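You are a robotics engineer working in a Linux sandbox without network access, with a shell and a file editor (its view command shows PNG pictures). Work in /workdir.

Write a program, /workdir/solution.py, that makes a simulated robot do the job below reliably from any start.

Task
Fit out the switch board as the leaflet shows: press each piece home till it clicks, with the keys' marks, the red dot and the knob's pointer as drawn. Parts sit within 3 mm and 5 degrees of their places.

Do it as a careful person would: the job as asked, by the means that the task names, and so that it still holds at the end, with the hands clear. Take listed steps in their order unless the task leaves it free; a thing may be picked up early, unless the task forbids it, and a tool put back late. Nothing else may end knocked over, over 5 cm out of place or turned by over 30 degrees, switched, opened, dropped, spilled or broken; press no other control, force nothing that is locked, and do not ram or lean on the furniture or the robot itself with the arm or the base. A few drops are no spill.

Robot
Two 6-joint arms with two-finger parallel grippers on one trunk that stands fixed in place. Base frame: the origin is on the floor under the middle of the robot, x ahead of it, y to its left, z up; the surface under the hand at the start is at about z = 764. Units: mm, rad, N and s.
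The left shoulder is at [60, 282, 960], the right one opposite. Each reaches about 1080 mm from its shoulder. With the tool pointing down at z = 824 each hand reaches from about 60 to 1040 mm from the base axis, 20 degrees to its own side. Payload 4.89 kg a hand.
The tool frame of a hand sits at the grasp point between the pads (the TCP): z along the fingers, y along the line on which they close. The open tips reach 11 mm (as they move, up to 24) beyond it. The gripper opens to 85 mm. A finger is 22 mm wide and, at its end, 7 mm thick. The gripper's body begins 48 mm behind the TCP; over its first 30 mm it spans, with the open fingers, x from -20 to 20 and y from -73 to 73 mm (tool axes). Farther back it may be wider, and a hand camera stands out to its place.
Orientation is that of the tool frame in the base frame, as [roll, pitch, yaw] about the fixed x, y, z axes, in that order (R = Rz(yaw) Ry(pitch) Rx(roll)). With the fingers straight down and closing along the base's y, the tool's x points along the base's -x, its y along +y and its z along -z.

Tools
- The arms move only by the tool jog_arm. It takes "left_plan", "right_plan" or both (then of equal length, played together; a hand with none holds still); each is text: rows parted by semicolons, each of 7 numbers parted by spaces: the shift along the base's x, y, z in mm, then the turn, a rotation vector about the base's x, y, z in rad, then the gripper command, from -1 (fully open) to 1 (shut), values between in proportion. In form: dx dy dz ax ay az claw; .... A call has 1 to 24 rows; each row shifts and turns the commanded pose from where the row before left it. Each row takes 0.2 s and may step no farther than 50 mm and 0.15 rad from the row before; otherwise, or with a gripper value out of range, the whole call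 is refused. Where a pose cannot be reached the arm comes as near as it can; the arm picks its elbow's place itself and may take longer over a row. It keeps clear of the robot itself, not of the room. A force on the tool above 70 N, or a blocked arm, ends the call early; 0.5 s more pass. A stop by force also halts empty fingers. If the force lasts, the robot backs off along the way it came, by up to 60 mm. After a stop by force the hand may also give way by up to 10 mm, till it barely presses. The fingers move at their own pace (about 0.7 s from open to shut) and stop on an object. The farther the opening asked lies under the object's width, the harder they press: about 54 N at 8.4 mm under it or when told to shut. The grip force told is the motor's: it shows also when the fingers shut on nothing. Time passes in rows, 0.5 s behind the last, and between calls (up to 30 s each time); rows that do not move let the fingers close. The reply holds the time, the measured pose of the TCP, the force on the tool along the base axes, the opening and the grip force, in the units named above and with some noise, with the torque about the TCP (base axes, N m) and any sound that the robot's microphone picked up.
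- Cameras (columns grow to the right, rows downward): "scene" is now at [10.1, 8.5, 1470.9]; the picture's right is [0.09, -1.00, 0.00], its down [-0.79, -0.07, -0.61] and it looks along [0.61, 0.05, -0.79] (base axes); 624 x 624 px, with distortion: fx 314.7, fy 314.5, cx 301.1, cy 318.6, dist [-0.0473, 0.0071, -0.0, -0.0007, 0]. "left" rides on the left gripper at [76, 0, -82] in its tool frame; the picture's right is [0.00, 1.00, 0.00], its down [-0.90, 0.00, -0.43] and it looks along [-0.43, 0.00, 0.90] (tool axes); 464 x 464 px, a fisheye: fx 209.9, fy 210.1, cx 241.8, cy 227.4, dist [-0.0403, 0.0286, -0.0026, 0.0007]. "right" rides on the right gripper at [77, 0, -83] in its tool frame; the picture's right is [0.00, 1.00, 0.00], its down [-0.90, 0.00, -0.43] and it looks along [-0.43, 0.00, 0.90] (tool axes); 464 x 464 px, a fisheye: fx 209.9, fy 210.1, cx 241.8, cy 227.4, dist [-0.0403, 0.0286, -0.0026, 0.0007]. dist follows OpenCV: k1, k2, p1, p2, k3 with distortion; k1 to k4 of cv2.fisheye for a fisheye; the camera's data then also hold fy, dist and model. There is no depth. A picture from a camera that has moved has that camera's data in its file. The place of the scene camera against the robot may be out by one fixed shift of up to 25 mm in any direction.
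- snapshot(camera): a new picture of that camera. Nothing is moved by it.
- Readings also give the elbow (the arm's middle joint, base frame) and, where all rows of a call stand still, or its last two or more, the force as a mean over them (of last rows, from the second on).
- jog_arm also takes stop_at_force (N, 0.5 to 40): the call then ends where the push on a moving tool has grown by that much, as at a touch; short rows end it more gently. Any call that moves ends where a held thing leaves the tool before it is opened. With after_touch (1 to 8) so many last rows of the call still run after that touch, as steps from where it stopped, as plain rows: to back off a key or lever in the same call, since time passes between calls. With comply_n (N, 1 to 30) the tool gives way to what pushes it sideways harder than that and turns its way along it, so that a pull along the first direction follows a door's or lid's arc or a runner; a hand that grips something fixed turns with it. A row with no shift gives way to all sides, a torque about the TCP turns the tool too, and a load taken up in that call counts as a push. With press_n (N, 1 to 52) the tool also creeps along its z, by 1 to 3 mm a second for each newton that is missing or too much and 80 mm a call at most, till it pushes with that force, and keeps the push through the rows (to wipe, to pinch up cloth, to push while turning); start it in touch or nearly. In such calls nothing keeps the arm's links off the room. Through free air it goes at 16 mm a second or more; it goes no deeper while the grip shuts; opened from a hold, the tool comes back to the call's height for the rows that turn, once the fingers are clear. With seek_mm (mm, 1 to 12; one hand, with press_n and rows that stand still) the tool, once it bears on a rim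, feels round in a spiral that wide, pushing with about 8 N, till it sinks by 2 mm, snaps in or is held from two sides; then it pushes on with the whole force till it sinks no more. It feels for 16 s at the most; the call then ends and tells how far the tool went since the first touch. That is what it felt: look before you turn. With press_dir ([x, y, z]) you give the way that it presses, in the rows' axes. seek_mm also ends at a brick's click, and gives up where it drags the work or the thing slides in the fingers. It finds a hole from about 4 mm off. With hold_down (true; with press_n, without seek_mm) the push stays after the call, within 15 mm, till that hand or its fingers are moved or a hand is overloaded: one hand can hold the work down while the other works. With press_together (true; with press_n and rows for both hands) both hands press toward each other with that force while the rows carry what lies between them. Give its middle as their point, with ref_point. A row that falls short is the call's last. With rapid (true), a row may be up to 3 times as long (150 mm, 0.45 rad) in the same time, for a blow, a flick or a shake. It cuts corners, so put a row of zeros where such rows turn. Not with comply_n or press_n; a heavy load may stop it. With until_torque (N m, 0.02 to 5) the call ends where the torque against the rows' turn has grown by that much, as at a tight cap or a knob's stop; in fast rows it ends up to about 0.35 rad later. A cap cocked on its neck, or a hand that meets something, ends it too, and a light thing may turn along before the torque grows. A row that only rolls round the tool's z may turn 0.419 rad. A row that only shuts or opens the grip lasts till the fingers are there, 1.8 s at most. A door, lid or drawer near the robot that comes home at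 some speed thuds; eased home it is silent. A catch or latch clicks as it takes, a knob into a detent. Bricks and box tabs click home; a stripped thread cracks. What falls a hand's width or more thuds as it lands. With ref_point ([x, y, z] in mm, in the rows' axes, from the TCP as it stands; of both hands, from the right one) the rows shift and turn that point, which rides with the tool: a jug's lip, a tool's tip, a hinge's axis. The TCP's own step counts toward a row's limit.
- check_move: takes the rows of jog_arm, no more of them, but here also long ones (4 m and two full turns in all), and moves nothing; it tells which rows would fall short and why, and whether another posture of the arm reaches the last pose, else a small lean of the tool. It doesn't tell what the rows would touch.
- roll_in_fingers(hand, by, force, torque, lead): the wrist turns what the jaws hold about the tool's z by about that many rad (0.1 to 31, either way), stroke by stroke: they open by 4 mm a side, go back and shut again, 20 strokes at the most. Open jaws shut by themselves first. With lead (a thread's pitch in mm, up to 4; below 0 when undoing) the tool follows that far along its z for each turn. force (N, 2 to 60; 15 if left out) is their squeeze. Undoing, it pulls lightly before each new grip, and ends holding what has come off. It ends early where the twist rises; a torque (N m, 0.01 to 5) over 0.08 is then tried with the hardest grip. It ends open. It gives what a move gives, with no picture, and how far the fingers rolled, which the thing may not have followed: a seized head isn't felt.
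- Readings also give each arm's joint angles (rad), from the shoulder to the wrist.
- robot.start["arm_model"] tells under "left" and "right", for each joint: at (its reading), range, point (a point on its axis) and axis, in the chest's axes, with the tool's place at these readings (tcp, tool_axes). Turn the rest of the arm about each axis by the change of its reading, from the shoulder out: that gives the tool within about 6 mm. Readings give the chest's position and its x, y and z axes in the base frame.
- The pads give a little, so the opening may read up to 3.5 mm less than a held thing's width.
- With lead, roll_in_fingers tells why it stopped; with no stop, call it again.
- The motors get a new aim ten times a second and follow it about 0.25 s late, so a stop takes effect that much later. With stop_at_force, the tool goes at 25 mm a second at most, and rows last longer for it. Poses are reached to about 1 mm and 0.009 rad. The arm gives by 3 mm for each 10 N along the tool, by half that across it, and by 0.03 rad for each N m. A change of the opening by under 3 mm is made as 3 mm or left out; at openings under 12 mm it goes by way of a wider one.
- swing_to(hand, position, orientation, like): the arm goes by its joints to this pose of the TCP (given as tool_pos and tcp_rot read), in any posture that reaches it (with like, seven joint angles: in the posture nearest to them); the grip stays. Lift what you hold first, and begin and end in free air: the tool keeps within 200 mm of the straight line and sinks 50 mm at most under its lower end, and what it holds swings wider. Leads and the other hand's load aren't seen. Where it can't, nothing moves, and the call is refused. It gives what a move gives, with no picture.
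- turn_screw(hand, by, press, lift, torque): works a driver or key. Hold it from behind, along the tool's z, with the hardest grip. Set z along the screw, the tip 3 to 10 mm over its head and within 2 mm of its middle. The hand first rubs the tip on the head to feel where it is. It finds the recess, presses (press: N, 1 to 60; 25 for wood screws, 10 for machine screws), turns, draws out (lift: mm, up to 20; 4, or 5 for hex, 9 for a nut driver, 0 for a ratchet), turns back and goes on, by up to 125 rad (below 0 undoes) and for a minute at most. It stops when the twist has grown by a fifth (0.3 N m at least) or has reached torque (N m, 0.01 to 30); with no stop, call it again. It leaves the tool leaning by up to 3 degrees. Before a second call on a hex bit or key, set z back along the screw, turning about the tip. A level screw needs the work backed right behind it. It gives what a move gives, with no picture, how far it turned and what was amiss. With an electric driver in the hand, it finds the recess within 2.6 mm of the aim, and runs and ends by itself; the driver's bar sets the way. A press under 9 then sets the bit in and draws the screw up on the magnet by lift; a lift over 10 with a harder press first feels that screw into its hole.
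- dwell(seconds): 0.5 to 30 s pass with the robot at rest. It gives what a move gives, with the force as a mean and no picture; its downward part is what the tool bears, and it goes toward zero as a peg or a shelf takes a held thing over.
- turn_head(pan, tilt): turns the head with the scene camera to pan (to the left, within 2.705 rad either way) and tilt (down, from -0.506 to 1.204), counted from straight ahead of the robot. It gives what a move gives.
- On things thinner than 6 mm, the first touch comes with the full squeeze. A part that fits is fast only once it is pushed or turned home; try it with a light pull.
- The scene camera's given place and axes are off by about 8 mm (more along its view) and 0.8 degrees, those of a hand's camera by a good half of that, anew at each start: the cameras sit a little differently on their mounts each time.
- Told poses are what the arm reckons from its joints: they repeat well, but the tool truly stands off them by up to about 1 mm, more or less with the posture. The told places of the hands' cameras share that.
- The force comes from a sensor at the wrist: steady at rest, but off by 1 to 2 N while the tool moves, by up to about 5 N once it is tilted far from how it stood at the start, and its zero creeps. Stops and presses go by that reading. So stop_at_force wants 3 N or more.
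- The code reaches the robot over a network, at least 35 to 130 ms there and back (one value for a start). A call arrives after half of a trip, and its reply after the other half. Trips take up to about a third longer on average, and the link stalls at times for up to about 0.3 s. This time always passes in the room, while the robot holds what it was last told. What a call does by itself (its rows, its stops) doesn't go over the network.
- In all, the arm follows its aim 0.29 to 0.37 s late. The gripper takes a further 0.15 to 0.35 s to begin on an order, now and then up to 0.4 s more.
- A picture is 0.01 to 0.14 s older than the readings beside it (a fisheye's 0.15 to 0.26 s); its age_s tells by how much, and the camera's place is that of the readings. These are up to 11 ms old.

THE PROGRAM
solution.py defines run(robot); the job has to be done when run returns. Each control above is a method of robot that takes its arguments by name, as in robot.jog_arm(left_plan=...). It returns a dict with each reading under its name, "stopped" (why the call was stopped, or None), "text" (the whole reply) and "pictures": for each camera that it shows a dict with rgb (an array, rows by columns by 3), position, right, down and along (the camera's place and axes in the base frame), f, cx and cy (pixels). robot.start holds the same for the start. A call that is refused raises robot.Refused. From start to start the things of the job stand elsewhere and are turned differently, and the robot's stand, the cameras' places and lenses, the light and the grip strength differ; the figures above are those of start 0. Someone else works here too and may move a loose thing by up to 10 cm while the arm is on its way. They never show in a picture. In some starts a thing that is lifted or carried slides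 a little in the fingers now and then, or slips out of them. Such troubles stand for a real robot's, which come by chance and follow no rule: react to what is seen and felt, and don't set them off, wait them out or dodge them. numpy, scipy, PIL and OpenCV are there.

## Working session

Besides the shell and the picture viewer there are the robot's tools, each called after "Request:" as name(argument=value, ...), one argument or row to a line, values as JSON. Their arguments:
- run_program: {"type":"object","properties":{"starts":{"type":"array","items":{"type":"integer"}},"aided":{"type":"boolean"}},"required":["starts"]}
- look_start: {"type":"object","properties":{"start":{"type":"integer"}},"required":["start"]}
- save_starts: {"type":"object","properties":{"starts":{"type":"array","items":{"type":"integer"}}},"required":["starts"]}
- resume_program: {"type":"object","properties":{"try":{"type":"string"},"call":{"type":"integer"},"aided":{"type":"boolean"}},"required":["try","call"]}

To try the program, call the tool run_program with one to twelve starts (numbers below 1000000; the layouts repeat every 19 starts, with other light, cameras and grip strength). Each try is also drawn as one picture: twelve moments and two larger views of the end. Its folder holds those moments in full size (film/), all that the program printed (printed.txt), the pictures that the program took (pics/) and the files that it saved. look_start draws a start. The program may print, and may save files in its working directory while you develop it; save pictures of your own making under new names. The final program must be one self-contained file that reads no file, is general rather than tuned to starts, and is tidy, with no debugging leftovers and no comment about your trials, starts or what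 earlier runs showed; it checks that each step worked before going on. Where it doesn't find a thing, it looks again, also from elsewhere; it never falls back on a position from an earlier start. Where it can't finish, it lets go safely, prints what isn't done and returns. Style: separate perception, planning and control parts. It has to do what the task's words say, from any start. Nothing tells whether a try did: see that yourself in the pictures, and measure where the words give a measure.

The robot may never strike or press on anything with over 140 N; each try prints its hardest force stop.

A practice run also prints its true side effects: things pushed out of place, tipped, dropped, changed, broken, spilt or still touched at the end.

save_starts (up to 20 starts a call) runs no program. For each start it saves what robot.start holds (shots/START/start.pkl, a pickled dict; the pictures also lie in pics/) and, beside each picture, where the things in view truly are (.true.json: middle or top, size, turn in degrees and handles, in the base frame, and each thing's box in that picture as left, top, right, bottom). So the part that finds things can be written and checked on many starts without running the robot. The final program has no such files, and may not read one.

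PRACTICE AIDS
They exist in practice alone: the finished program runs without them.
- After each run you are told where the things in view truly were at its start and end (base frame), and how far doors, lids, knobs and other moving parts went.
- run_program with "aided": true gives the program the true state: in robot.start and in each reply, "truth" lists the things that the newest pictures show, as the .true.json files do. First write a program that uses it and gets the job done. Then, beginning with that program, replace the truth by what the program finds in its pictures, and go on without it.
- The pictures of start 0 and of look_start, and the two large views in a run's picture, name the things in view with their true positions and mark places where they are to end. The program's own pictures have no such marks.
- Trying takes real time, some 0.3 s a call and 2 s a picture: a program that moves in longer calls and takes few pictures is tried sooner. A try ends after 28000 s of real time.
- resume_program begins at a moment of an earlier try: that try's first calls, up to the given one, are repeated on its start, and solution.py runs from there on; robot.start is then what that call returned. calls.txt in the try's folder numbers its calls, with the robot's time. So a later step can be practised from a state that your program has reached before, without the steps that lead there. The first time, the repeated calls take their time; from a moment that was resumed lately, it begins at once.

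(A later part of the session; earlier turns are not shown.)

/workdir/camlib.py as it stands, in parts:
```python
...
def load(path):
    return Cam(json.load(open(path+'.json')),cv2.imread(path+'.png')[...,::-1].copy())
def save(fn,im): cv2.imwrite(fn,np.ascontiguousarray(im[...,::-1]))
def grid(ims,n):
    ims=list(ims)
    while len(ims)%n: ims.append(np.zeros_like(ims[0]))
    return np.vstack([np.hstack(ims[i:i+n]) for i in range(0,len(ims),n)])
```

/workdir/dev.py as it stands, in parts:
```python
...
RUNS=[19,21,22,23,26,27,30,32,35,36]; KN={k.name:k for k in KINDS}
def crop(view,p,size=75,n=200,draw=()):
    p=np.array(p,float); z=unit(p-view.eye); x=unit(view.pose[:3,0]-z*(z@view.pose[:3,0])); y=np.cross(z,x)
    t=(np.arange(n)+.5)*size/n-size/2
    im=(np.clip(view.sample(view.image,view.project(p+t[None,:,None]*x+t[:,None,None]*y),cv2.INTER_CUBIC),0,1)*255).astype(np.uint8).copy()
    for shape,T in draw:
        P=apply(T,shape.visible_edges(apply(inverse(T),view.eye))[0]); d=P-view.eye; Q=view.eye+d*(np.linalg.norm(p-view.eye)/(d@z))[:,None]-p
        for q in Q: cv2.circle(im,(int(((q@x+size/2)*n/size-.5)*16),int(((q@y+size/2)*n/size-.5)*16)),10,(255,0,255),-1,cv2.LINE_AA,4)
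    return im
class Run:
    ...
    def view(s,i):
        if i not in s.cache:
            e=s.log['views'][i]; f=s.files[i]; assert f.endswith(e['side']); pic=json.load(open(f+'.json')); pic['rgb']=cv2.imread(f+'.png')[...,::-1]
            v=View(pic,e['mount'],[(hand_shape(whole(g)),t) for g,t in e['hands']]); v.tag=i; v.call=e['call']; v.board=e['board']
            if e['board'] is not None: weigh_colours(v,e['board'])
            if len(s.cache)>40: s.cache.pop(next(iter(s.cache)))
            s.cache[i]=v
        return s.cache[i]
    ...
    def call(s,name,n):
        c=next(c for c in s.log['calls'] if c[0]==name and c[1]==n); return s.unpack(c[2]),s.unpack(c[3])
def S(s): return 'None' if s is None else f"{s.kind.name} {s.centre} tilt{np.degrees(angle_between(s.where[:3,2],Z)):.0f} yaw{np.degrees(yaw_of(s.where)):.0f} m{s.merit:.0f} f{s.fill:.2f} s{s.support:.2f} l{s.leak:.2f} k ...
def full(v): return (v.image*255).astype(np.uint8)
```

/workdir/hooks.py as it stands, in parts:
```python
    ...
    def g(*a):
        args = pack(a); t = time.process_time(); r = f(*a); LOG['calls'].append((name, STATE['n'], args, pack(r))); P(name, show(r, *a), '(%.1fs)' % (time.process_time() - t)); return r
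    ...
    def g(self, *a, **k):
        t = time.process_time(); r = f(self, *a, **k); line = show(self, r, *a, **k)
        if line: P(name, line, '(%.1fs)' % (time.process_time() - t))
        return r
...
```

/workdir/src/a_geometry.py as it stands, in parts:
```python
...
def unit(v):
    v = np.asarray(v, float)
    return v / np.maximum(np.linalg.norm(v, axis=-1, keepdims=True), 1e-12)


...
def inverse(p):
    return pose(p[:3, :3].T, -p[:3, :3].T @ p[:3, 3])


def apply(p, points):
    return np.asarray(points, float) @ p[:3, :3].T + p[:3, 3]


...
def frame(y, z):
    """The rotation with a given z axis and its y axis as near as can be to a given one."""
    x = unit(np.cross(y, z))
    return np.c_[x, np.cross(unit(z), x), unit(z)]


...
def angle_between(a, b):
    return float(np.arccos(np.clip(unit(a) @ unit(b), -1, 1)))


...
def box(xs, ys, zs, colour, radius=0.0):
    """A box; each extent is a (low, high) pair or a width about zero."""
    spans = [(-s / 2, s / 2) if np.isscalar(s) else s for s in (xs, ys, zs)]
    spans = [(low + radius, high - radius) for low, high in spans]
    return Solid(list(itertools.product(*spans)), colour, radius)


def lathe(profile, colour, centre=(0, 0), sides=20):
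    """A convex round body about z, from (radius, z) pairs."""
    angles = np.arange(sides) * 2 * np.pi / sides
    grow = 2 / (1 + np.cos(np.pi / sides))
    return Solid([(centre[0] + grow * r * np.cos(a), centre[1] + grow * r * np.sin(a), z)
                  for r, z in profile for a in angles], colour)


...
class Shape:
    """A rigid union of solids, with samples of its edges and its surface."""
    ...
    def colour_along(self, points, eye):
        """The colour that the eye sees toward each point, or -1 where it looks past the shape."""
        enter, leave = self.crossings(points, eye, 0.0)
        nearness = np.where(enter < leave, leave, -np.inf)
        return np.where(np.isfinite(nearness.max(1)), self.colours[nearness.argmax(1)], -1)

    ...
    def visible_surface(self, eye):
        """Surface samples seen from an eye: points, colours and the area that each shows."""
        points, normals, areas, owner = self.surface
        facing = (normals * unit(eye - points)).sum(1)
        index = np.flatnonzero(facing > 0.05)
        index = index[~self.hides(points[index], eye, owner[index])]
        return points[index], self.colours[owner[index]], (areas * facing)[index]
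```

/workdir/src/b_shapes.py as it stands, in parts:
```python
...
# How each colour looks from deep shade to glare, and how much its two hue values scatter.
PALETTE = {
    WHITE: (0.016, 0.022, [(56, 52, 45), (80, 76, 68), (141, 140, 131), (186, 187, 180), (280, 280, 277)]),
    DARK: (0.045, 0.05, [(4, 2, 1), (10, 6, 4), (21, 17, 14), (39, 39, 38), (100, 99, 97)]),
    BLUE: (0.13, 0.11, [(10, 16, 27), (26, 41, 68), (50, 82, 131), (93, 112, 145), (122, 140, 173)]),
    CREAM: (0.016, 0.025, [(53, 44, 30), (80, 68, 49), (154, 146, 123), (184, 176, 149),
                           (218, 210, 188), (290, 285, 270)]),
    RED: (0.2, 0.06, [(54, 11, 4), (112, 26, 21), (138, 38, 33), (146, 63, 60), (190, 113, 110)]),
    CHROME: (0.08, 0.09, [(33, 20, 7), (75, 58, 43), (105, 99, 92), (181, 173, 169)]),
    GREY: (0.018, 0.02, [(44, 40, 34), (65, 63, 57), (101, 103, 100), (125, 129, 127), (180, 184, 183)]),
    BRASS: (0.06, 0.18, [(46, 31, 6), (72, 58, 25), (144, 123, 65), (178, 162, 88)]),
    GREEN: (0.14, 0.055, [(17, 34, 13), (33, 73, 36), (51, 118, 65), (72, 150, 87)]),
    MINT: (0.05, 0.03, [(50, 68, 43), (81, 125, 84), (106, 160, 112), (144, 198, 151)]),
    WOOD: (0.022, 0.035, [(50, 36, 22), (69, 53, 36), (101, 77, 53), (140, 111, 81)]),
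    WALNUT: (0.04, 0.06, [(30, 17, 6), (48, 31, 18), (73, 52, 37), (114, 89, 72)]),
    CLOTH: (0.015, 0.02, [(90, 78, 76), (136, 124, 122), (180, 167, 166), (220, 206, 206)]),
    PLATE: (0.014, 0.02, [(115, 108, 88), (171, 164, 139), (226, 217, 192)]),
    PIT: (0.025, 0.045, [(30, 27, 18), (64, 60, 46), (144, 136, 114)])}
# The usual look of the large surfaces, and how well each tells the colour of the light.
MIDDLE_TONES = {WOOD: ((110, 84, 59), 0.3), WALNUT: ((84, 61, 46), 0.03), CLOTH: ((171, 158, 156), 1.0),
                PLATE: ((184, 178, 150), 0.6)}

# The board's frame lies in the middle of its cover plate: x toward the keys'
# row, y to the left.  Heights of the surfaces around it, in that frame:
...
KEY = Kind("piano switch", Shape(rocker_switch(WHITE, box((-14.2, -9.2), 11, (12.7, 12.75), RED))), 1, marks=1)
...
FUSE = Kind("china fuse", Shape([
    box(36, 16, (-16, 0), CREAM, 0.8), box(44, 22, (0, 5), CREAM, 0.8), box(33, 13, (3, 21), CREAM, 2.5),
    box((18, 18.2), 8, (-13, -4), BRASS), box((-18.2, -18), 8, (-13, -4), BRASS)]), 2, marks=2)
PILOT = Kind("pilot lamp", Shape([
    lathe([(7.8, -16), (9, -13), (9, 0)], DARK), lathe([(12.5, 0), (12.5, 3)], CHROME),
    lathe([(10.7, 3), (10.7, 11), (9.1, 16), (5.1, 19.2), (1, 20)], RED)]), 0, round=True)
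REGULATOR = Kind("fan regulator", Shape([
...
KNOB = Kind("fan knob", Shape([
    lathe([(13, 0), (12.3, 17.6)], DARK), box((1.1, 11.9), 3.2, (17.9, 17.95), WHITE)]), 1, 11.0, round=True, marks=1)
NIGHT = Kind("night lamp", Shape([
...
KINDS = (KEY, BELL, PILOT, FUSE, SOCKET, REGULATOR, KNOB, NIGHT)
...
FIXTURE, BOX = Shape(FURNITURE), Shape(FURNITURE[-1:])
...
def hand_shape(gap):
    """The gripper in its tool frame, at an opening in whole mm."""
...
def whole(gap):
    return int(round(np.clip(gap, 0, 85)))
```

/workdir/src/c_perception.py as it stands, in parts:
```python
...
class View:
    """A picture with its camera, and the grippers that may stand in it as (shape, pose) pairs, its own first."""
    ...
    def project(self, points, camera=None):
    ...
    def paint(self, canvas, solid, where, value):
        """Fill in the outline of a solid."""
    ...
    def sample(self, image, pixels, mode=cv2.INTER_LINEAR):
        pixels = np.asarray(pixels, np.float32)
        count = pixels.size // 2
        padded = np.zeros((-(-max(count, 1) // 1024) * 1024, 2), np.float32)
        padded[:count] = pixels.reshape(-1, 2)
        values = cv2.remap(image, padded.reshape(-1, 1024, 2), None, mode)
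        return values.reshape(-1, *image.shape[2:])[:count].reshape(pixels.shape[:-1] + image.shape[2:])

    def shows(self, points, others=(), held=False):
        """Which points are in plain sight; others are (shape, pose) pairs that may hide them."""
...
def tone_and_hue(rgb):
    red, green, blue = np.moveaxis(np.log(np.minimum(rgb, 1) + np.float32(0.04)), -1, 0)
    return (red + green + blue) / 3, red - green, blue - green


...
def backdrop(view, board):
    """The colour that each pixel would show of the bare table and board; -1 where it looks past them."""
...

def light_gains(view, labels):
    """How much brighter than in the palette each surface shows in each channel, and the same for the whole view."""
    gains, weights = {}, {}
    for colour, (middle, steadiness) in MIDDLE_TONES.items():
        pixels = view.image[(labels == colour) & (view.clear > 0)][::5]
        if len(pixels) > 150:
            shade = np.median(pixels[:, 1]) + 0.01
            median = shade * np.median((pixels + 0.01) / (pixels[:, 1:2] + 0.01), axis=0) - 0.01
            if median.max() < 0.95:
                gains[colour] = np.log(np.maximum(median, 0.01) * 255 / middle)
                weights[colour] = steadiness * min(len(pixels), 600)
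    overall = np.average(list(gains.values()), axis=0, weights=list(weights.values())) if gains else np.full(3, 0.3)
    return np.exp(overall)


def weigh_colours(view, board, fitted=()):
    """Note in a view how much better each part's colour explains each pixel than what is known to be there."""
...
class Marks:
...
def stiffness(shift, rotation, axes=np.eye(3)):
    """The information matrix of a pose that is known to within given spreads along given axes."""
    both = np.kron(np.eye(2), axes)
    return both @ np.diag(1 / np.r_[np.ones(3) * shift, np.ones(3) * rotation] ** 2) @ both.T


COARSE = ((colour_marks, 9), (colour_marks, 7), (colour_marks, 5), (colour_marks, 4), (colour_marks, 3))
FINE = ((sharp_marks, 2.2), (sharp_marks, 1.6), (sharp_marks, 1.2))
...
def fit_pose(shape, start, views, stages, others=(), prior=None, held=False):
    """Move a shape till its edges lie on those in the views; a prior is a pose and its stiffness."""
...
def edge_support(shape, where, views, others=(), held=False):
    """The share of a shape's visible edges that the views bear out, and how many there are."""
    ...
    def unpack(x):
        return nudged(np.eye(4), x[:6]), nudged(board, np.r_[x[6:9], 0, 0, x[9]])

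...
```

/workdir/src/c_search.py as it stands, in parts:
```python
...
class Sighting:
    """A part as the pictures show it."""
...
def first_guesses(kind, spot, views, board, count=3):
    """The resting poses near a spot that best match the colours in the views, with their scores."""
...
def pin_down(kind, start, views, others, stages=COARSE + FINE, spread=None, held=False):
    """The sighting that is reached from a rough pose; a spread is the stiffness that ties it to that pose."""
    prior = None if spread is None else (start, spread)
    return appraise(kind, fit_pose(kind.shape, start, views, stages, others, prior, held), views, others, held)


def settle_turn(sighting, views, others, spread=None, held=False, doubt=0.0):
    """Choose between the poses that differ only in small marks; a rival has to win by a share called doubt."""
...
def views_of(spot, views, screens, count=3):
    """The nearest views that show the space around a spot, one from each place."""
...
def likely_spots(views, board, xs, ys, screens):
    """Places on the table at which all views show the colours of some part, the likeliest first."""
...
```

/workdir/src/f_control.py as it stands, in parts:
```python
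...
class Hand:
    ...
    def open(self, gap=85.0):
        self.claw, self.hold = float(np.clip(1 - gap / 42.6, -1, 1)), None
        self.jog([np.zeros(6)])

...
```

View /workdir/pics/a.png

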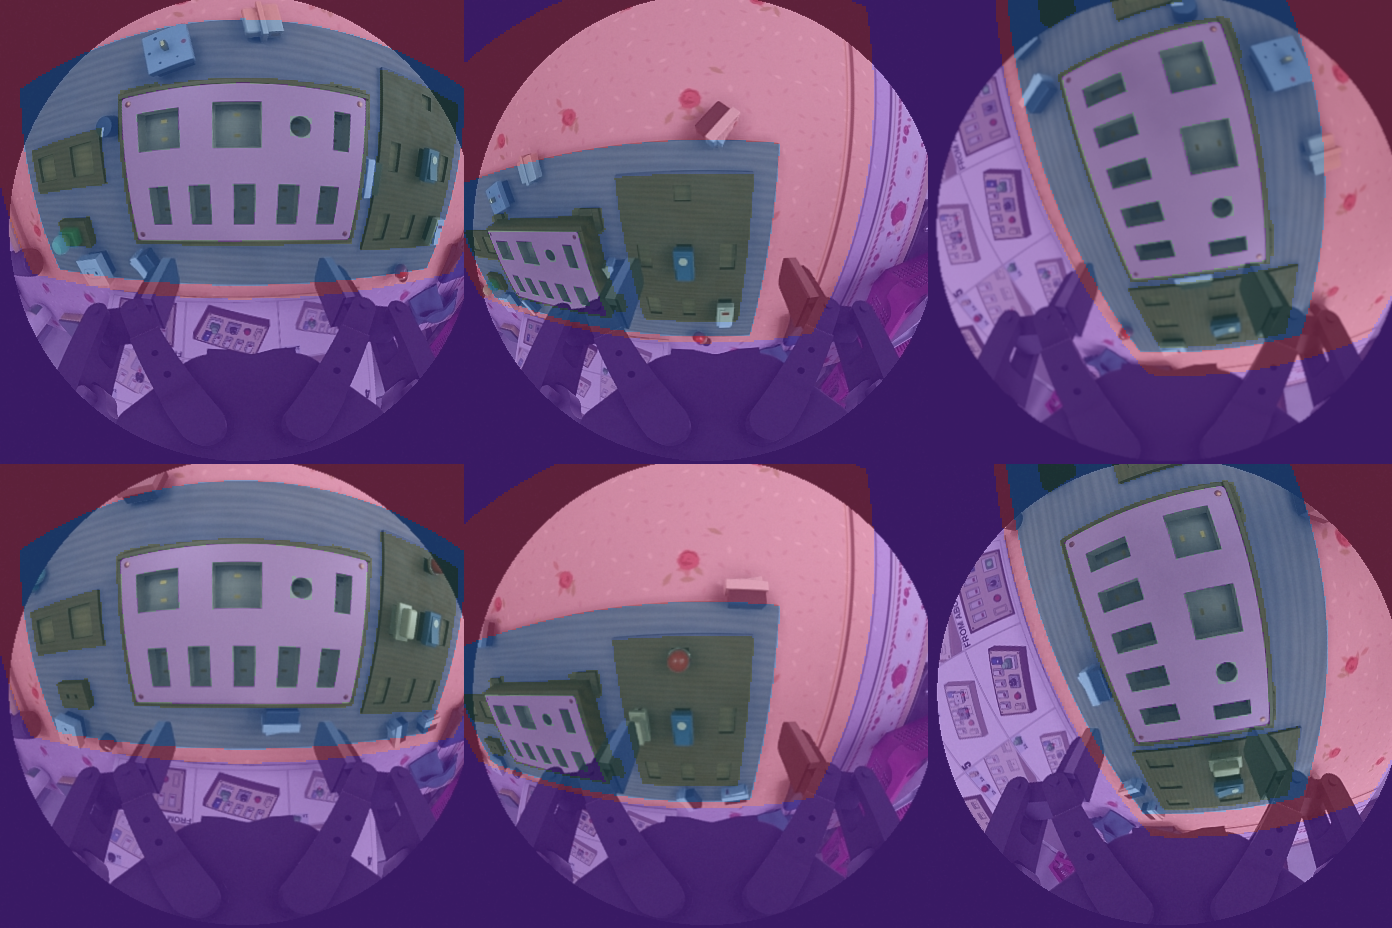

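```bash
cd /workdir; cat > t_palette.py <<'E'
from dev import *
cal=pickle.load(open('calib.pkl','rb')); names='WHITE DARK BLUE CREAM RED CHROME GREY BRASS GREEN MINT WOOD WALNUT CLOTH PLATE PIT'.split()
D={c:[] for c in range(15)}; rng=np.random.default_rng(0); MID={c:[] for c in MIDDLE_TONES}
for s in RUNS:
    log=pickle.load(open(f'runs/007_start{s}/log.pkl','rb')); board,F=pickle.load(open(f'found{s}.pkl','rb')); F=[(KN[k].shape,w) for k,w in F if abs(w[0,3]-board[0,3])<190]
    for v in log['views']:
        V=View(v['pic'],cal[s][v['side']],[(hand_shape(whole(v['gap'])),v['tool'])]); L=backdrop(V,board); g=light_gains(V,L); im=cv2.GaussianBlur(V.image,(0,0),.6)
        parts=np.zeros(L.shape,np.uint8)
        for sh,w in F:
            for so in sh.solids: V.paint(parts,so,w,1)
        near=cv2.dilate(parts,np.ones((21,21),np.uint8)); parts=cv2.dilate(parts,np.ones((7,7),np.uint8))
        for c in range(WOOD,15):
            m=(cv2.erode(np.uint8(L==c),np.ones((5,5),np.uint8))>0)&(parts==0)&(V.clear>0)
            if c in MID and m.sum()>3000: MID[c].append(np.median(im[m],0)/g)
            m&=(rng.random(L.shape)<np.where(near,.05,.01))&(im.max(2)<.97); D[c].append(im[m]/g)
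        for sh,w in F:
            c0=apply(w,sh.centre); d=np.linalg.norm(c0-V.eye)
            if d>260: continue
            eye=apply(inverse(w),V.eye); P,C,A=sh.visible_surface(eye); P,C=P[::3],C[::3]; fr=frame(X+.1*Y,unit(eye-sh.centre)); ok=V.shows(apply(w,P),[(FIXTURE,board)]+[f for f in F if f[1] is not w])
            for k in range(6): ok&=sh.colour_along(P+d/110*(np.cos(k*1.047)*fr[:,0]+np.sin(k*1.047)*fr[:,1]),eye)==C
            px=V.sample(im,V.project(apply(w,P[ok]))); C=C[ok]
            for c in set(C): D[c].append(px[(C==c)&(px.max(1)<.97)]/g)
D={c:np.vstack(D[c]) for c in D if D[c]}; pickle.dump(D,open('colours.pkl','wb'))
for c in MID: print(names[c],np.median(MID[c],0)*255)
E
time python3 t_palette.py; cat > t_plot.py <<'E'
from dev import *
names='WHITE DARK BLUE CREAM RED CHROME GREY BRASS GREEN MINT WOOD WALNUT CLOTH PLATE PIT'.split()
D=pickle.load(open('colours.pkl','rb'))
for c,P in D.items():
    if len(P)<50: continue
    f=np.array(tone_and_hue(P)).T; A=[]
    for q in np.percentile(f[:,0],[1,8,30,70,92,99]):
        i=np.argsort(np.abs(f[:,0]-q))[:max(30,len(f)//60)]; A.append(np.median(P[i],0))
    A=np.array(A); fa=np.array(tone_and_hue(A)).T; r=np.array([f[:,k]-np.interp(f[:,0],fa[:,0],fa[:,k]) for k in (1,2)]).T
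    print(names[c],len(P),[tuple(int(round(x)) for x in a*255) for a in A],np.percentile(np.abs(r),68,axis=0),np.percentile(np.abs(r),93,axis=0))
E
python3 t_plot.py
```

```text
WOOD [114.088  87.088  59.91 ]
WALNUT [88.492 65.023 47.922]
CLOTH [174.272 160.663 158.455]
PLATE [186.004 179.254 151.306]
WHITE 6927 [(71, 67, 58), (101, 97, 87), (166, 166, 157), (193, 194, 185), (207, 208, 198), (225, 227, 222)] [0.007 0.01 ] [0.022 0.022]
DARK 4427 [(10, 6, 4), (20, 16, 12), (32, 31, 30), (44, 43, 42), (59, 59, 57), (77, 76, 75)] [0.04  0.036] [0.134 0.15 ]
BLUE 1132 [(16, 30, 54), (21, 36, 62), (38, 68, 113), (47, 82, 133), (56, 86, 136), (68, 93, 139)] [0.075 0.032] [0.196 0.104]
CREAM 5724 [(47, 37, 23), (80, 69, 51), (147, 139, 115), (183, 175, 147), (199, 190, 162), (220, 211, 186)] [0.008 0.013] [0.028 0.037]
RED 673 [(69, 13, 7), (87, 18, 13), (123, 29, 24), (154, 40, 36), (163, 63, 59), (185, 92, 89)] [0.115 0.033] [0.209 0.081]
GREY 3695 [(32, 29, 23), (85, 85, 81), (116, 120, 116), (130, 134, 131), (142, 147, 144), (151, 155, 153)] [0.009 0.008] [0.025 0.02 ]
BRASS 130 [(72, 58, 21), (73, 59, 22), (80, 65, 27), (115, 95, 44), (143, 118, 55), (147, 122, 59)] [0.034 0.158] [0.069 0.277]
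GREEN 1290 [(18, 22, 6), (24, 38, 14), (45, 87, 46), (55, 131, 71), (69, 140, 82), (105, 159, 116)] [0.119 0.045] [0.278 0.114]
MINT 776 [(59, 90, 58), (73, 112, 74), (95, 145, 98), (120, 181, 126), (135, 198, 142), (158, 211, 166)] [0.031 0.019] [0.074 0.038]
WOOD 60125 [(60, 45, 30), (80, 61, 42), (101, 77, 53), (120, 92, 64), (134, 104, 73), (145, 114, 82)] [0.016 0.032] [0.03  0.061]
WALNUT 27779 [(35, 21, 9), (51, 35, 22), (77, 56, 41), (94, 70, 54), (106, 81, 64), (117, 93, 76)] [0.032 0.048] [0.069 0.115]
CLOTH 42998 [(32, 33, 36), (121, 108, 105), (161, 149, 146), (183, 169, 168), (196, 182, 181), (209, 195, 193)] [0.008 0.008] [0.039 0.036]
PLATE 27956 [(151, 145, 120), (163, 157, 131), (178, 171, 144), (198, 191, 163), (213, 206, 177), (232, 226, 199)] [0.005 0.009] [0.01 0.02]
PIT 7807 [(35, 32, 21), (47, 44, 32), (65, 60, 47), (95, 90, 74), (127, 121, 100), (151, 145, 121)] [0.015 0.033] [0.039 0.079]
real	0m37.393s
user	0m37.071s
sys	0m0.256s
```

```bash
cd /workdir; python3 - <<'E'
s=open('src/b_shapes.py').read()
a=s.index("PALETTE = {"); b=s.index("# The board's frame lies")
s=s[:a]+'''PALETTE = {
    WHITE: (0.018, 0.024, [(60, 56, 48), (101, 97, 87), (166, 166, 157), (207, 208, 198), (280, 281, 277)]),
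    DARK: (0.045, 0.05, [(4, 2, 1), (10, 6, 4), (20, 16, 12), (32, 31, 30), (100, 99, 97)]),
    BLUE: (0.12, 0.09, [(10, 16, 27), (21, 36, 62), (47, 82, 133), (85, 107, 146), (130, 147, 178)]),
    CREAM: (0.018, 0.028, [(47, 37, 23), (80, 69, 51), (147, 139, 115), (183, 175, 147),
                           (220, 211, 186), (290, 285, 270)]),
    RED: (0.17, 0.06, [(54, 11, 5), (87, 18, 13), (140, 35, 30), (163, 63, 59), (200, 125, 122)]),
    CHROME: (0.08, 0.09, [(33, 20, 7), (75, 58, 43), (105, 99, 92), (181, 173, 169)]),
    GREY: (0.018, 0.02, [(36, 33, 27), (85, 85, 81), (116, 120, 116), (151, 155, 153), (185, 189, 188)]),
    BRASS: (0.06, 0.18, [(46, 31, 6), (73, 59, 22), (144, 120, 58), (178, 160, 88)]),
    GREEN: (0.13, 0.055, [(17, 28, 10), (33, 73, 36), (55, 131, 71), (69, 140, 82), (105, 159, 116)]),
    MINT: (0.05, 0.03, [(50, 68, 43), (73, 112, 74), (120, 181, 126), (158, 211, 166)]),
    WOOD: (0.02, 0.035, [(42, 30, 19), (80, 61, 42), (120, 92, 64), (150, 119, 87)]),
    WALNUT: (0.036, 0.055, [(28, 16, 6), (51, 35, 22), (77, 56, 41), (122, 98, 81)]),
    CLOTH: (0.011, 0.013, [(75, 64, 61), (121, 108, 105), (161, 149, 146), (235, 221, 219)]),
    PLATE: (0.009, 0.015, [(105, 99, 79), (163, 157, 131), (232, 226, 199), (262, 257, 232)]),
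    PIT: (0.022, 0.04, [(30, 27, 18), (65, 60, 47), (151, 145, 121)])}
# The usual look of the large surfaces, and how well each tells the colour of the light.
MIDDLE_TONES = {WOOD: ((114, 87, 60), 0.3), WALNUT: ((88.5, 65, 48), 0.03), CLOTH: ((174.3, 160.7, 158.5), 1.0),
                PLATE: ((186, 179.3, 151.3), 0.6)}

'''+s[b:]
open('src/b_shapes.py','w').write(s)
s=open('src/c_perception.py').read()
s=s.replace('''def light_gains(view, labels):
    """How much brighter than in the palette each surface shows in each channel, and the same for the whole view."""
    gains, weights = {}, {}''','''def light_gain(view, labels):
    """How much brighter than in the palette a view shows things, in each channel."""
    gains, weights = [np.full(3, 0.3)], [1e-3]''')
s=s.replace('''                gains[colour] = np.log(np.maximum(median, 0.01) * 255 / middle)
                weights[colour] = steadiness * min(len(pixels), 600)
    overall = np.average(list(gains.values()), axis=0, weights=list(weights.values())) if gains else np.full(3, 0.3)
    return np.exp(overall)''','''                gains.append(np.log(np.maximum(median, 0.01) * 255 / middle))
                weights.append(steadiness * min(len(pixels), 600))
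    return np.exp(np.average(gains, axis=0, weights=weights))''').replace("light_gains(view, labels)","light_gain(view, labels)")
open('src/c_perception.py','w').write(s)
E
sed -i 's/light_gains/light_gain/' t_palette.py
cat > t_a.py <<'E'
exec(open('dev.py').read())
import copy
def evid(v,colour):
    w=copy.copy(v); e=v.evidence[colour].astype(np.float32); w.image=np.dstack([np.clip(e/2,0,1),np.clip(e/2,0,1)*.8,np.clip(-e/2,0,1)]); return w
ims=[];ev=[]
for name,ns in (('011_start19',(138,351,896)),('011_start26',(201,1257))):
    R=Run(name)
    for n in ns:
        (s,v,o),r=R.call('still_there',n)
        seen=pin_down(s.kind,s.where,[v],o,FINE,stiffness(0.5,0.02)); print(name,n,S(seen))
        c=WHITE if s.kind is KEY else CREAM
        ims.append(crop(v,s.centre,90,220,[seen.body])); ev.append(crop(evid(v,c),s.centre,90,220))
R=Run('011_start26')
for n,p,c in ((1324,(410,38,775),CREAM),(888,(365,-30,776),RED),(596,(330,-29,776),WHITE)):
    cs=[c for c in R.log['calls'] if c[0]=='find_parts' and c[1]<=n]; a=R.unpack(cs[-1][2]); v=a[0][0]
    ims.append(crop(v,p,90,220)); ev.append(crop(evid(v,c),p,90,220))
save('pics/b.png',grid(ims+ev,8))
E
python3 t_a.py & python3 t_find.py 19 21 22 23 26 27 30 32 35 36; wait
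```

```text
011_start19 138 piano switch [500.886  18.416 779.518] tilt1 yaw-95 m1766 f1.46 s0.59 l0.07 k0.39
011_start19 351 piano switch [501.429  18.371 780.544] tilt0 yaw-94 m2076 f1.57 s0.67 l0.06 k0.39
011_start19 896 china fuse [449.739  98.654 772.037] tilt90 yaw-87 m936 f1.64 s0.27 l0.06 k0.00
011_start26 201 piano switch [353.269 -31.489 781.432] tilt1 yaw-88 m1870 f1.42 s0.63 l0.02 k0.39
011_start26 1257 china fuse [458.726  14.895 774.883] tilt96 yaw104 m485 f0.79 s0.29 l0.02 k0.00
start 19 10 3.7 11.2
   ok  piano switch [-181.  281.  -32.] [ 0.1 -0.9  0. ] 78 78 m1424 fill1.52 sup0.64 leak0.11 mk0.00
   MISS china fuse [-155.   19.  -29.] 90
start 21 11 3.7 8.5
   ok  china fuse [-139.   59.  -29.] [ 0.7 -0.4  0.5] 89 90 m1489 fill1.80 sup0.44 leak0.03 mk0.19
   ok  night lamp [-125.  -96.  -29.] [0.5 0.5 0.1] 86 88 m1391 fill1.56 sup0.49 leak0.01 mk0.00
   ok  piano switch [152. 212. -27.] [-0.  -0.3  1.3] 89 90 m1353 fill1.34 sup0.63 leak0.02 mk-0.12
   BAD fan knob [-129. -283.  -33.] [ 2.1 -0.8 -1.3] 95 0 m403 fill1.03 sup0.50 leak0.00 mk0.00
start 22 11 3.7 9.5
   ok  piano switch [142. 238. -28.] [-0.1  0.   0.1] 89 90 m1665 fill1.41 sup0.69 leak0.00 mk-0.04
   ok  pilot lamp [-106.  240.  -20.] [-0.6  0.2  1.4] 0 0 m504 fill0.95 sup0.73 leak0.03 mk0.00
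start 23 11 3.5 10.1
start 26 11 3.6 7.9
   ok  pilot lamp [-220.  219.  -35.] [-1.2 -1.9  0.3] 97 100 m423 fill0.87 sup0.52 leak0.08 mk0.00
start 27 11 3.5 8.7
   ok  china fuse [-208.   10.  -38.] [-1.  -1.3 -0.4] 90 90 m876 fill0.78 sup0.65 leak0.00 mk0.15
   BAD fan knob [-131. -166.  -30.] [-0.   0.5  1. ] 85 0 m411 fill1.10 sup0.42 leak0.01 mk0.10
start 30 10 3.4 14.3
   BAD china fuse [-111.   81.  -28.] [-0.9 -1.3  1.2] 96 90 m1567 fill1.78 sup0.56 leak0.10 mk0.09
   ok  bell push [171. 307. -30.] [-1.9  0.3  0.3] 96 93 m976 fill1.12 sup0.55 leak0.11 mk0.00
   ok  night lamp [ 184. -248.  -34.] [ 0.6 -0.2 -0.5] 72 74 m930 fill0.97 sup0.64 leak0.00 mk0.00
   ok  pilot lamp [-107.  241.  -22.] [-1.8  0.7  0.5] 3 0 m409 fill0.82 sup0.66 leak0.03 mk0.00
   MISS piano switch [160. -49. -28.] 90
start 32 11 3.4 8.1
   BAD piano switch [ 75. 296. -22.] [-0.7  1.6  0.7] 16 0 m1384 fill1.52 sup0.55 leak0.06 mk0.21
start 35 11 3.4 8.9
   ok  bell push [-173.  258.  -30.] [-0.4 -0.   0.1] 87 92 m852 fill0.78 sup0.58 leak0.00 mk0.15
   BAD pilot lamp [-105.  240.  -21.] [-0.1 -0.2  1.2] 8 0 m457 fill0.90 sup0.68 leak0.05 mk0.00
start 36 11 3.5 11.5
   ok  piano switch [ 157. -120.  -27.] [-0.4 -1.7  1.4] 84 90 m1268 fill1.44 sup0.49 leak0.05 mk0.00
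   BAD fan knob [ -72. -164.  -36.] [ 0.4 -4.7 -4.7] 6 0 m803 fill1.29 sup0.61 leak0.00 mk0.34
```

View /workdir/pics/b.png

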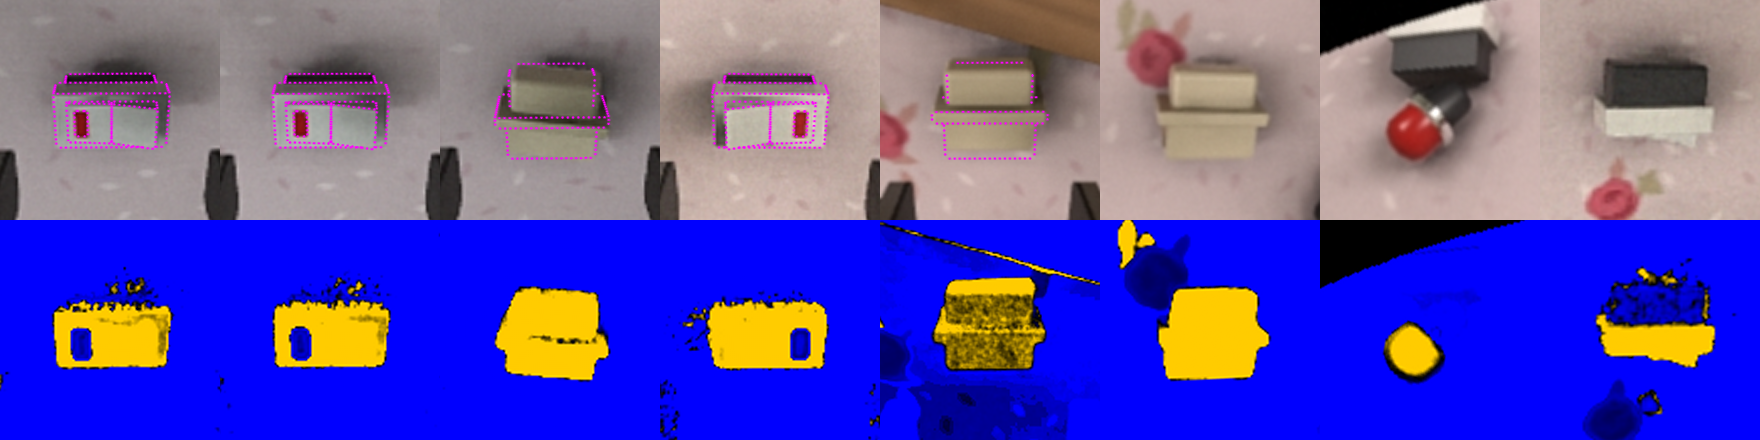

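```bash
cd /workdir; cat > t_a.py <<'E'
exec(open('dev.py').read())
ims=[]
def show(R,kind,ns,size=64):
    cs=[c for c in R.log['calls'] if c[0]=='refine' and c[2][0][1]==kind.name]
    print(kind.name,[c[1] for c in cs])
    for c in cs:
        if c[1] in ns:
            s,V,o=R.unpack(c[2]); s=pin_down(kind,s.where,V,o,COARSE[1:]+FINE); print(c[1],S(s))
            for v in V[-2:]: ims.extend([crop(v,s.centre,size,300),crop(v,s.centre,size,300,[s.body])])
R=Run('011_start19'); show(R,FUSE,(812,853,906)); show(R,PILOT,(450,498,),50); show(R,KNOB,[c[1] for c in R.log['calls'] if c[0]=='refine' and c[2][0][1]==KNOB.name][:1],50)
save('pics/a.png',grid(ims,4*1+0)[:, :] if 0 else grid([cv2.resize(i,(232,232),interpolation=cv2.INTER_AREA) for i in ims],8))
E
python3 t_a.py
```

```text
china fuse [812, 853, 906]
812 china fuse [583.333  43.05  781.322] tilt91 yaw7 m2212 f1.91 s0.68 l0.02 k0.23
853 china fuse [451.509  99.107 774.038] tilt78 yaw87 m1658 f1.78 s0.58 l0.01 k0.00
906 china fuse [450.152  97.949 774.464] tilt82 yaw-93 m1571 f1.73 s0.55 l0.00 k0.00
pilot lamp [450, 498, 529, 593, 597, 624, 672, 727, 775]
450 pilot lamp [898.937 271.009 783.118] tilt99 yaw100 m910 f1.43 s0.70 l0.02 k0.00
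498 pilot lamp [451.643  95.058 781.604] tilt2 yaw-7 m522 f1.16 s0.64 l0.00 k0.00
fan knob [1054, 1059, 1064]
1054 fan knob [ 681.713 -129.13   780.692] tilt5 yaw-15 m801 f1.35 s0.49 l0.02 k0.40
```

View /workdir/pics/a.png

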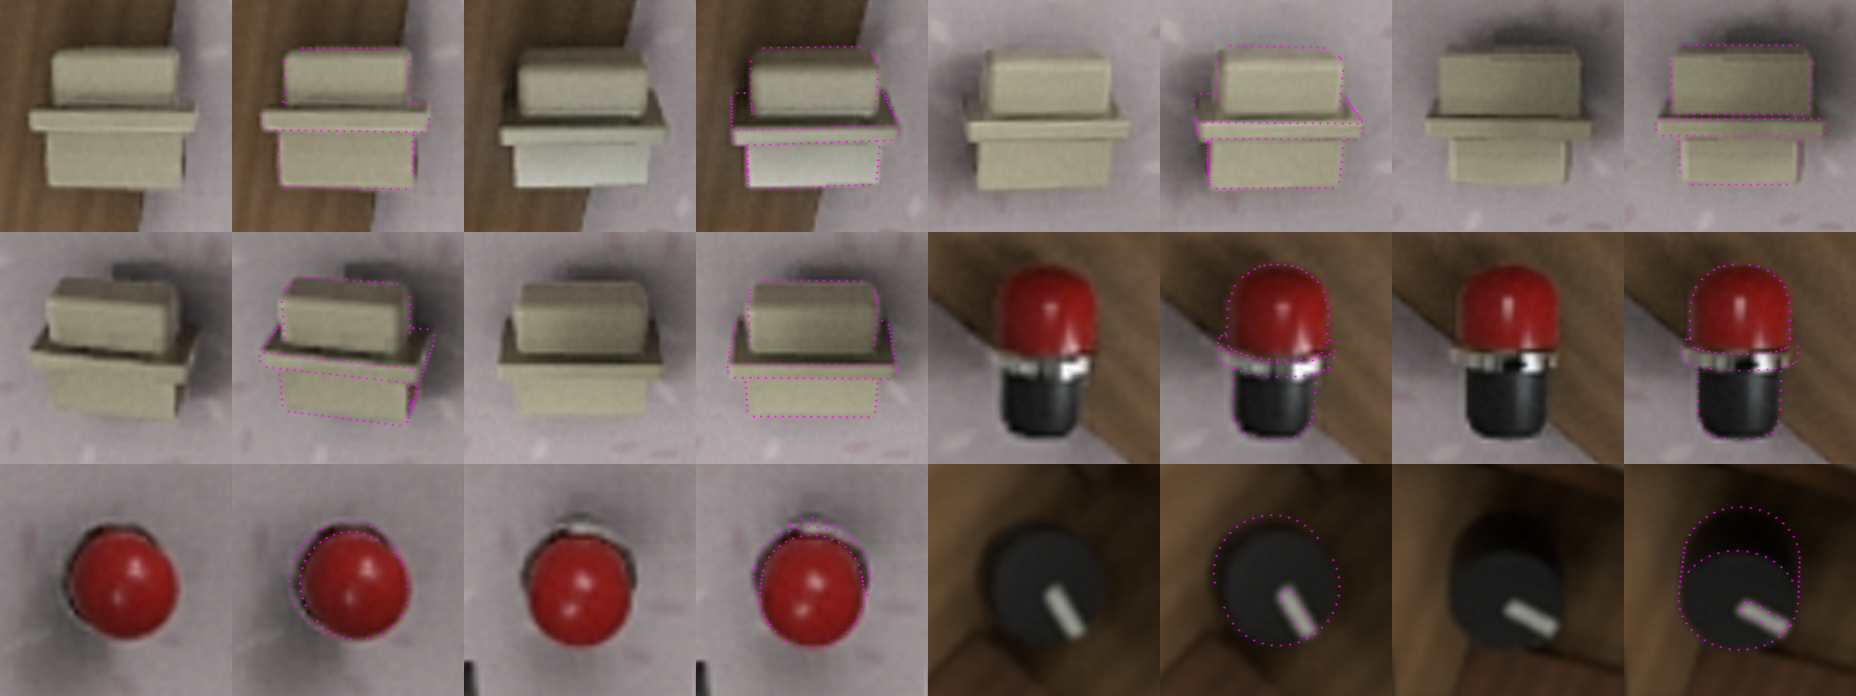

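```bash
cd /workdir; cat > t_dims.py <<'E'
exec(open('dev.py').read())
def sets(kind):
    out=[]
    for name in ('011_start19','011_start26'):
        R=Run(name)
        for c in R.log['calls']:
            if c[0]=='refine' and c[2][0][1]==kind.name:
                s,V,o=R.unpack(c[2]); s=settle_turn(pin_down(kind,s.where,V,o,COARSE[1:]+FINE),V,o)
                if s.support>.45 and all(np.linalg.norm(s.centre-x[0].centre)>3 for x in out): out.append((s,V,o))
    cal=pickle.load(open('calib.pkl','rb'))
    for r in RUNS:
        log=pickle.load(open(f'runs/007_start{r}/log.pkl','rb')); board,F=pickle.load(open(f'found{r}.pkl','rb'))
        for k,w in F:
            if k==kind.name and (kind is not KNOB or w[2,2]>.9):
                V=[View(v['pic'],cal[r][v['side']],[(hand_shape(whole(v['gap'])),v['tool'])]) for v in log['views']]; s=Sighting(kind,w); out.append((s,views_of(s.centre,V,[(BOX,board)],4),[(FIXTURE,board)])); break
    return out
def score(shape,data):
    t=0
    for s,V,o in data:
        w=fit_pose(shape,s.where,V,FINE[1:],o); t+=edge_support(shape,w,V,o)[0]
    return t/len(data)
def tune(kind,make,p,steps):
    data=sets(kind); print(kind.name,len(data)); best=score(make(*p),data); print(p,best)
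    for rep in range(2):
        for i,st in enumerate(steps):
            for d in (st,-st):
                while True:
                    q=list(p); q[i]=round(q[i]+d,2); sc=score(make(*q),data)
                    if sc>best+1e-3: p,best=q,sc
                    else: break
        print(p,best,flush=True)
if sys.argv[1]=='f':
    tune(FUSE,lambda t,L,W,top,r,d,fw,rb:Shape([box(36,16,(-d,0),CREAM,rb),box(44,fw,(0,t),CREAM,.8),box(L,W,(t-2,top),CREAM,r)]),[5,33,13,21,2.5,16,22,.8],[.4,.5,.6,.4,.5,.4,.5,.3])
else:
    tune(KNOB,lambda a,b,h,x0,x1,w,hp:Shape([lathe([(a,0),(b,h)],DARK),box((x0,x1),w,(hp,hp+.05),WHITE)]),[13,12.3,17.6,1.1,11.9,3.2,17.9],[.25,.25,.3,.4,.4,.3,.3])
    tune(PILOT,lambda a,b,r,t,d,h1,r2,h2,r3,h3,top:Shape([lathe([(a,-16),(9,b),(9,0)],DARK),lathe([(r,0),(r,t)],CHROME),lathe([(d,t),(d,h1),(r2,h2),(r3,h3),(1,top)],RED)]),[7.8,-13,12.5,3,10.7,11,9.1,16,5.1,19.2,20],[.4,.7,.3,.3,.2,1,.3,.5,.5,.3,.3])
E
(python3 t_dims.py f > /tmp/f.txt 2>&1 &  python3 t_dims.py k > /tmp/k.txt 2>&1; wait); cat /tmp/f.txt /tmp/k.txt; grep -h -A8 '"china fuse"' shots/0/*.true.json shots/0/pics/*.true.json 2>/dev/null | head -c 600
```

```text
china fuse 12
[5, 33, 13, 21, 2.5, 16, 22, 0.8] 0.6282389362738359
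[5.4, 33.5, 13, 20.6, 2.5, 16, 22, 0.5] 0.6502395108595188
[5.4, 33.5, 13, 20.2, 2.5, 16, 22, 0.2] 0.6559435389255676
fan knob 8
[13, 12.3, 17.6, 1.1, 11.9, 3.2, 17.9] 0.6662594472446579
[12.75, 11.8, 17.6, 0.7, 11.9, 3.5, 17.9] 0.720187890352885
[13.25, 11.8, 17.3, 0.3, 11.9, 3.5, 17.9] 0.7343502092712412
pilot lamp 18
[7.8, -13, 12.5, 3, 10.7, 11, 9.1, 16, 5.1, 19.2, 20] 0.6412034874025283
[7.0, -13, 12.2, 3.3, 10.7, 11, 8.8, 16, 5.1, 19.2, 20] 0.6689467318261759
[7.0, -13, 11.9, 3.6, 10.3, 11, 8.8, 16, 5.1, 19.2, 19.7] 0.686428757967555
{"time_s": 0.0, "things": [{"name": "piano switch", "centre": [818.0, 315.0, 789.0], "size": [24.0, 44.0, 34.0], "yaw": -90.0, "tilt": 0, "foot_top_z": [772.0, 806.0], "box": [246, 287, 256, 305]}, {"name": "piano switch", "centre": [752.0, 158.0, 784.0], "size": [24.0, 44.0, 34.0], "yaw": 90.0, "tilt": 80, "foot_top_z": [769.0, 799.0], "box": [179, 264, 196, 285]}, {"name": "piano switch", "centre": [870.0, -108.0, 784.0], "size": [24.0, 44.0, 34.0], "yaw": 115.0, "tilt": 90, "foot_top_z": [772.0, 796.0], "box": [107, 292, 124, 307]}, {"name": "piano switch", "centre": [562.0, 301.0, 780.0], 
```

```bash
cd /workdir; python3 - <<'E'
import json,glob
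seen={}
import collections
tilts=collections.defaultdict(list)
for n in range(19):
    T={}
    for f in glob.glob(f'shots/{n}/**/*.true.json',recursive=True):
        for t in json.load(open(f))['things']:
            seen.setdefault(t['name'],t.get('size')); T[t['name'],tuple(t['centre'])]=t
    for t in T.values():
        if 'tilt' in t: tilts[t['name']].append(t['tilt'])
for k in ('piano switch','bell push','china fuse','pilot lamp','fan regulator','two-pin socket','fan knob','night lamp'): print(k,seen[k],sorted(tilts[k]))
E
```

```text
piano switch [24.0, 44.0, 34.0] [0, 0, 0, 0, 0, 0, 0, 0, 0, 0, 0, 0, 0, 0, 0, 0, 0, 0, 0, 0, 0, 0, 0, 0, 76, 78, 80, 90, 90, 90, 90, 90, 90, 90, 90, 90, 90, 90, 90, 90, 90, 90, 90, 90, 90, 90, 90, 90, 90, 90, 90, 90, 90, 90, 90, 90, 90, 90, 90, 90, 90, 90, 90, 90, 90, 90, 90, 90, 90, 90, 90, 90, 90, 90, 100, 108]
bell push [24.0, 44.0, 34.0] [0, 0, 0, 0, 0, 0, 0, 0, 0, 0, 0, 0, 80, 89, 90, 90, 90, 92, 93]
china fuse [22.0, 44.0, 37.0] [0, 0, 69, 75, 90, 90, 90, 90, 90, 90, 90, 90, 90, 90, 90, 90, 90, 103, 105]
pilot lamp [25.0, 25.0, 36.0] [0, 0, 0, 0, 0, 90, 90, 90, 90, 90, 90, 90, 90, 90, 100, 100, 100, 100, 103]
fan regulator [46.0, 46.0, 38.0] [0, 0, 0, 0, 0, 0, 0, 0, 0, 0, 0, 0, 0, 0, 0, 0, 17, 18, 19]
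two-pin socket [46.0, 46.0, 33.0] [0, 0, 0, 0, 0, 0, 0, 0, 0, 0, 0, 0, 0, 0, 0, 0, 0, 15, 15]
fan knob [26.0, 26.0, 18.0] [0, 0, 0, 0, 0, 0, 0, 0, 0, 0, 0, 0, 0, 0, 0, 23, 24, 26, 34]
night lamp [34.0, 26.0, 59.0] [0, 74, 87, 88, 88, 88, 88, 88, 88, 88, 88, 88, 88, 88, 88, 88, 88, 88, 105]
```

```bash
cd /workdir; python3 - <<'E'
s=open('src/b_shapes.py').read()
s=s.replace("box(36, 16, (-16, 0), CREAM, 0.8), box(44, 22, (0, 5), CREAM, 0.8), box(33, 13, (3, 21), CREAM, 2.5),","box(36, 16, (-16, 0), CREAM, 0.3), box(44, 22, (0, 5.3), CREAM, 0.8), box(33.5, 13, (3, 20.6), CREAM, 2.5),")
s=s.replace("""lathe([(7.8, -16), (9, -13), (9, 0)], DARK), lathe([(12.5, 0), (12.5, 3)], CHROME),
    lathe([(10.7, 3), (10.7, 11), (9.1, 16), (5.1, 19.2), (1, 20)], RED)""","""lathe([(7.2, -16), (9, -13), (9, 0)], DARK), lathe([(12.3, 0), (12.3, 3.3)], CHROME),
    lathe([(10.5, 3), (10.5, 11), (8.8, 16), (5.1, 19.2), (1, 19.9)], RED)""")
s=s.replace("lathe([(13, 0), (12.3, 17.6)], DARK), box((1.1, 11.9), 3.2, (17.9, 17.95), WHITE)","lathe([(13.1, 0), (11.9, 17.5)], DARK), box((0.5, 11.9), 3.5, (17.9, 17.95), WHITE)")
open('src/b_shapes.py','w').write(s)
E
cat >> dev.py <<'E'
import copy
def evid(v,colour):
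    w=copy.copy(v); e=(v.evidence[colour] if np.isscalar(colour) else v.evidence[list(colour)].max(0)).astype(np.float32); w.image=np.dstack([np.clip(e/2,0,1),np.clip(e/2,0,1)*.8,np.clip(-e/2,0,1)]); return w
def survey(s):
    cal=pickle.load(open('/workdir/calib.pkl','rb')); log=pickle.load(open(f'/workdir/runs/007_start{s}/log.pkl','rb')); board=cal[s]['bleft']
    V=[View(v['pic'],cal[s][v['side']],[(hand_shape(whole(v['gap'])),v['tool'])]) for v in log['views']]
    for v in V: weigh_colours(v,board)
    return V,board
E
cat > t_a.py <<'E'
exec(open('dev.py').read())
ims=[]
for s,kind,p in ((19,FUSE,(-155,19,-29)),(30,KEY,(160,-49,-28)),(21,KNOB,(-131,-282,-31)),(27,KNOB,(-131,-166,-31)),(36,KNOB,(-72,-159,-31))):
    V,board=survey(s); p=apply(board,p); scr=[(BOX,board)]; spots=likely_spots(V,board,(-270,200),(-360,360),scr); spot=min(spots,key=lambda q:np.linalg.norm(q-p)); near=views_of(spot,V,scr); print(s,kind.name,spot-p,len(near))
    gs=sorted(((sc,k,w) for k in KINDS for sc,w in first_guesses(k,spot,near,board)),key=lambda g:-g[0])[:5]; T=[]
    for sc,k,w in gs: t=pin_down(k,w,near,[(FIXTURE,board)]); T.append(t); print('   ',int(sc),int(np.degrees(angle_between(w[:3,2],Z))),S(t))
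    b=max(T,key=lambda t:t.merit)
    for v in (near+near)[:3]: ims+=[crop(v,p,70,190),crop(v,p,70,190,[b.body]),crop(evid(v,set(kind.shape.colours)),p,70,190)]
save('pics/a.png',grid(ims,9))
E
python3 t_a.py
```

```text
19 china fuse [-2.997  1.008  1.   ] 3
    2106 112 china fuse [588.705  37.767 782.302] tilt90 yaw-171 m2118 f1.83 s0.61 l0.02 k0.29
    2104 111 china fuse [588.62   38.734 777.511] tilt142 yaw102 m674 f1.75 s0.25 l0.27 k-0.05
    2102 112 china fuse [589.03   37.091 777.478] tilt116 yaw6 m670 f1.64 s0.24 l0.27 k-0.10
30 piano switch [ 5.991  1.05  -8.   ] 3
    1884 90 piano switch [803.464 -28.402 782.628] tilt88 yaw95 m1627 f1.60 s0.66 l0.23 k0.15
    1832 90 piano switch [803.311 -28.421 782.788] tilt87 yaw-86 m1049 f1.45 s0.55 l0.26 k-0.17
    1459 157 piano switch [809.297 -29.156 786.914] tilt124 yaw91 m865 f1.58 s0.44 l0.35 k0.00
    1455 157 two-pin socket [814.383 -30.25  776.207] tilt120 yaw179 m1354 f1.39 s0.46 l0.13 k0.00
    1419 111 two-pin socket [814.728 -28.733 775.474] tilt119 yaw93 m1389 f1.44 s0.49 l0.13 k0.00
21 fan knob [0.996 2.002 3.   ] 3
    486 180 fan knob [ 512.663 -264.5    776.77 ] tilt145 yaw116 m430 f0.89 s0.56 l0.00 k0.00
    482 90 fan knob [ 514.499 -262.837  780.298] tilt93 yaw80 m406 f1.05 s0.51 l0.00 k0.00
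    469 0 fan knob [ 513.251 -262.498  778.58 ] tilt10 yaw-110 m426 f0.98 s0.54 l0.00 k-0.11
    115 90 pilot lamp [ 512.878 -265.941  777.267] tilt146 yaw95 m170 f0.68 s0.30 l0.10 k0.00
27 fan knob [ 1.001 -1.999  3.   ] 3
    539 0 fan knob [ 612.351 -247.66   780.478] tilt6 yaw-144 m449 f0.86 s0.58 l0.00 k-0.04
    516 90 fan knob [ 612.    -246.757  782.36 ] tilt103 yaw-64 m381 f1.15 s0.41 l0.00 k0.00
    504 90 fan knob [ 613.607 -247.18   782.805] tilt73 yaw-65 m299 f1.03 s0.36 l0.02 k-0.13
36 fan knob [-1.997 -1.006  3.   ] 3
    683 0 fan knob [ 570.933 -144.241  777.247] tilt11 yaw-45 m497 f1.22 s0.46 l0.01 k-0.07
    619 180 fan knob [ 571.503 -146.183  773.731] tilt164 yaw-36 m584 f1.27 s0.56 l0.00 k0.00
    616 90 fan knob [ 571.031 -143.101  777.005] tilt73 yaw-122 m403 f1.12 s0.36 l0.01 k-0.08
    197 109 pilot lamp [ 574.344 -150.031  778.458] tilt135 yaw115 m141 f0.54 s0.34 l0.11 k0.00
    91 89 pilot lamp [ 570.686 -146.401  778.498] tilt149 yaw132 m176 f0.57 s0.42 l0.06 k0.00
```

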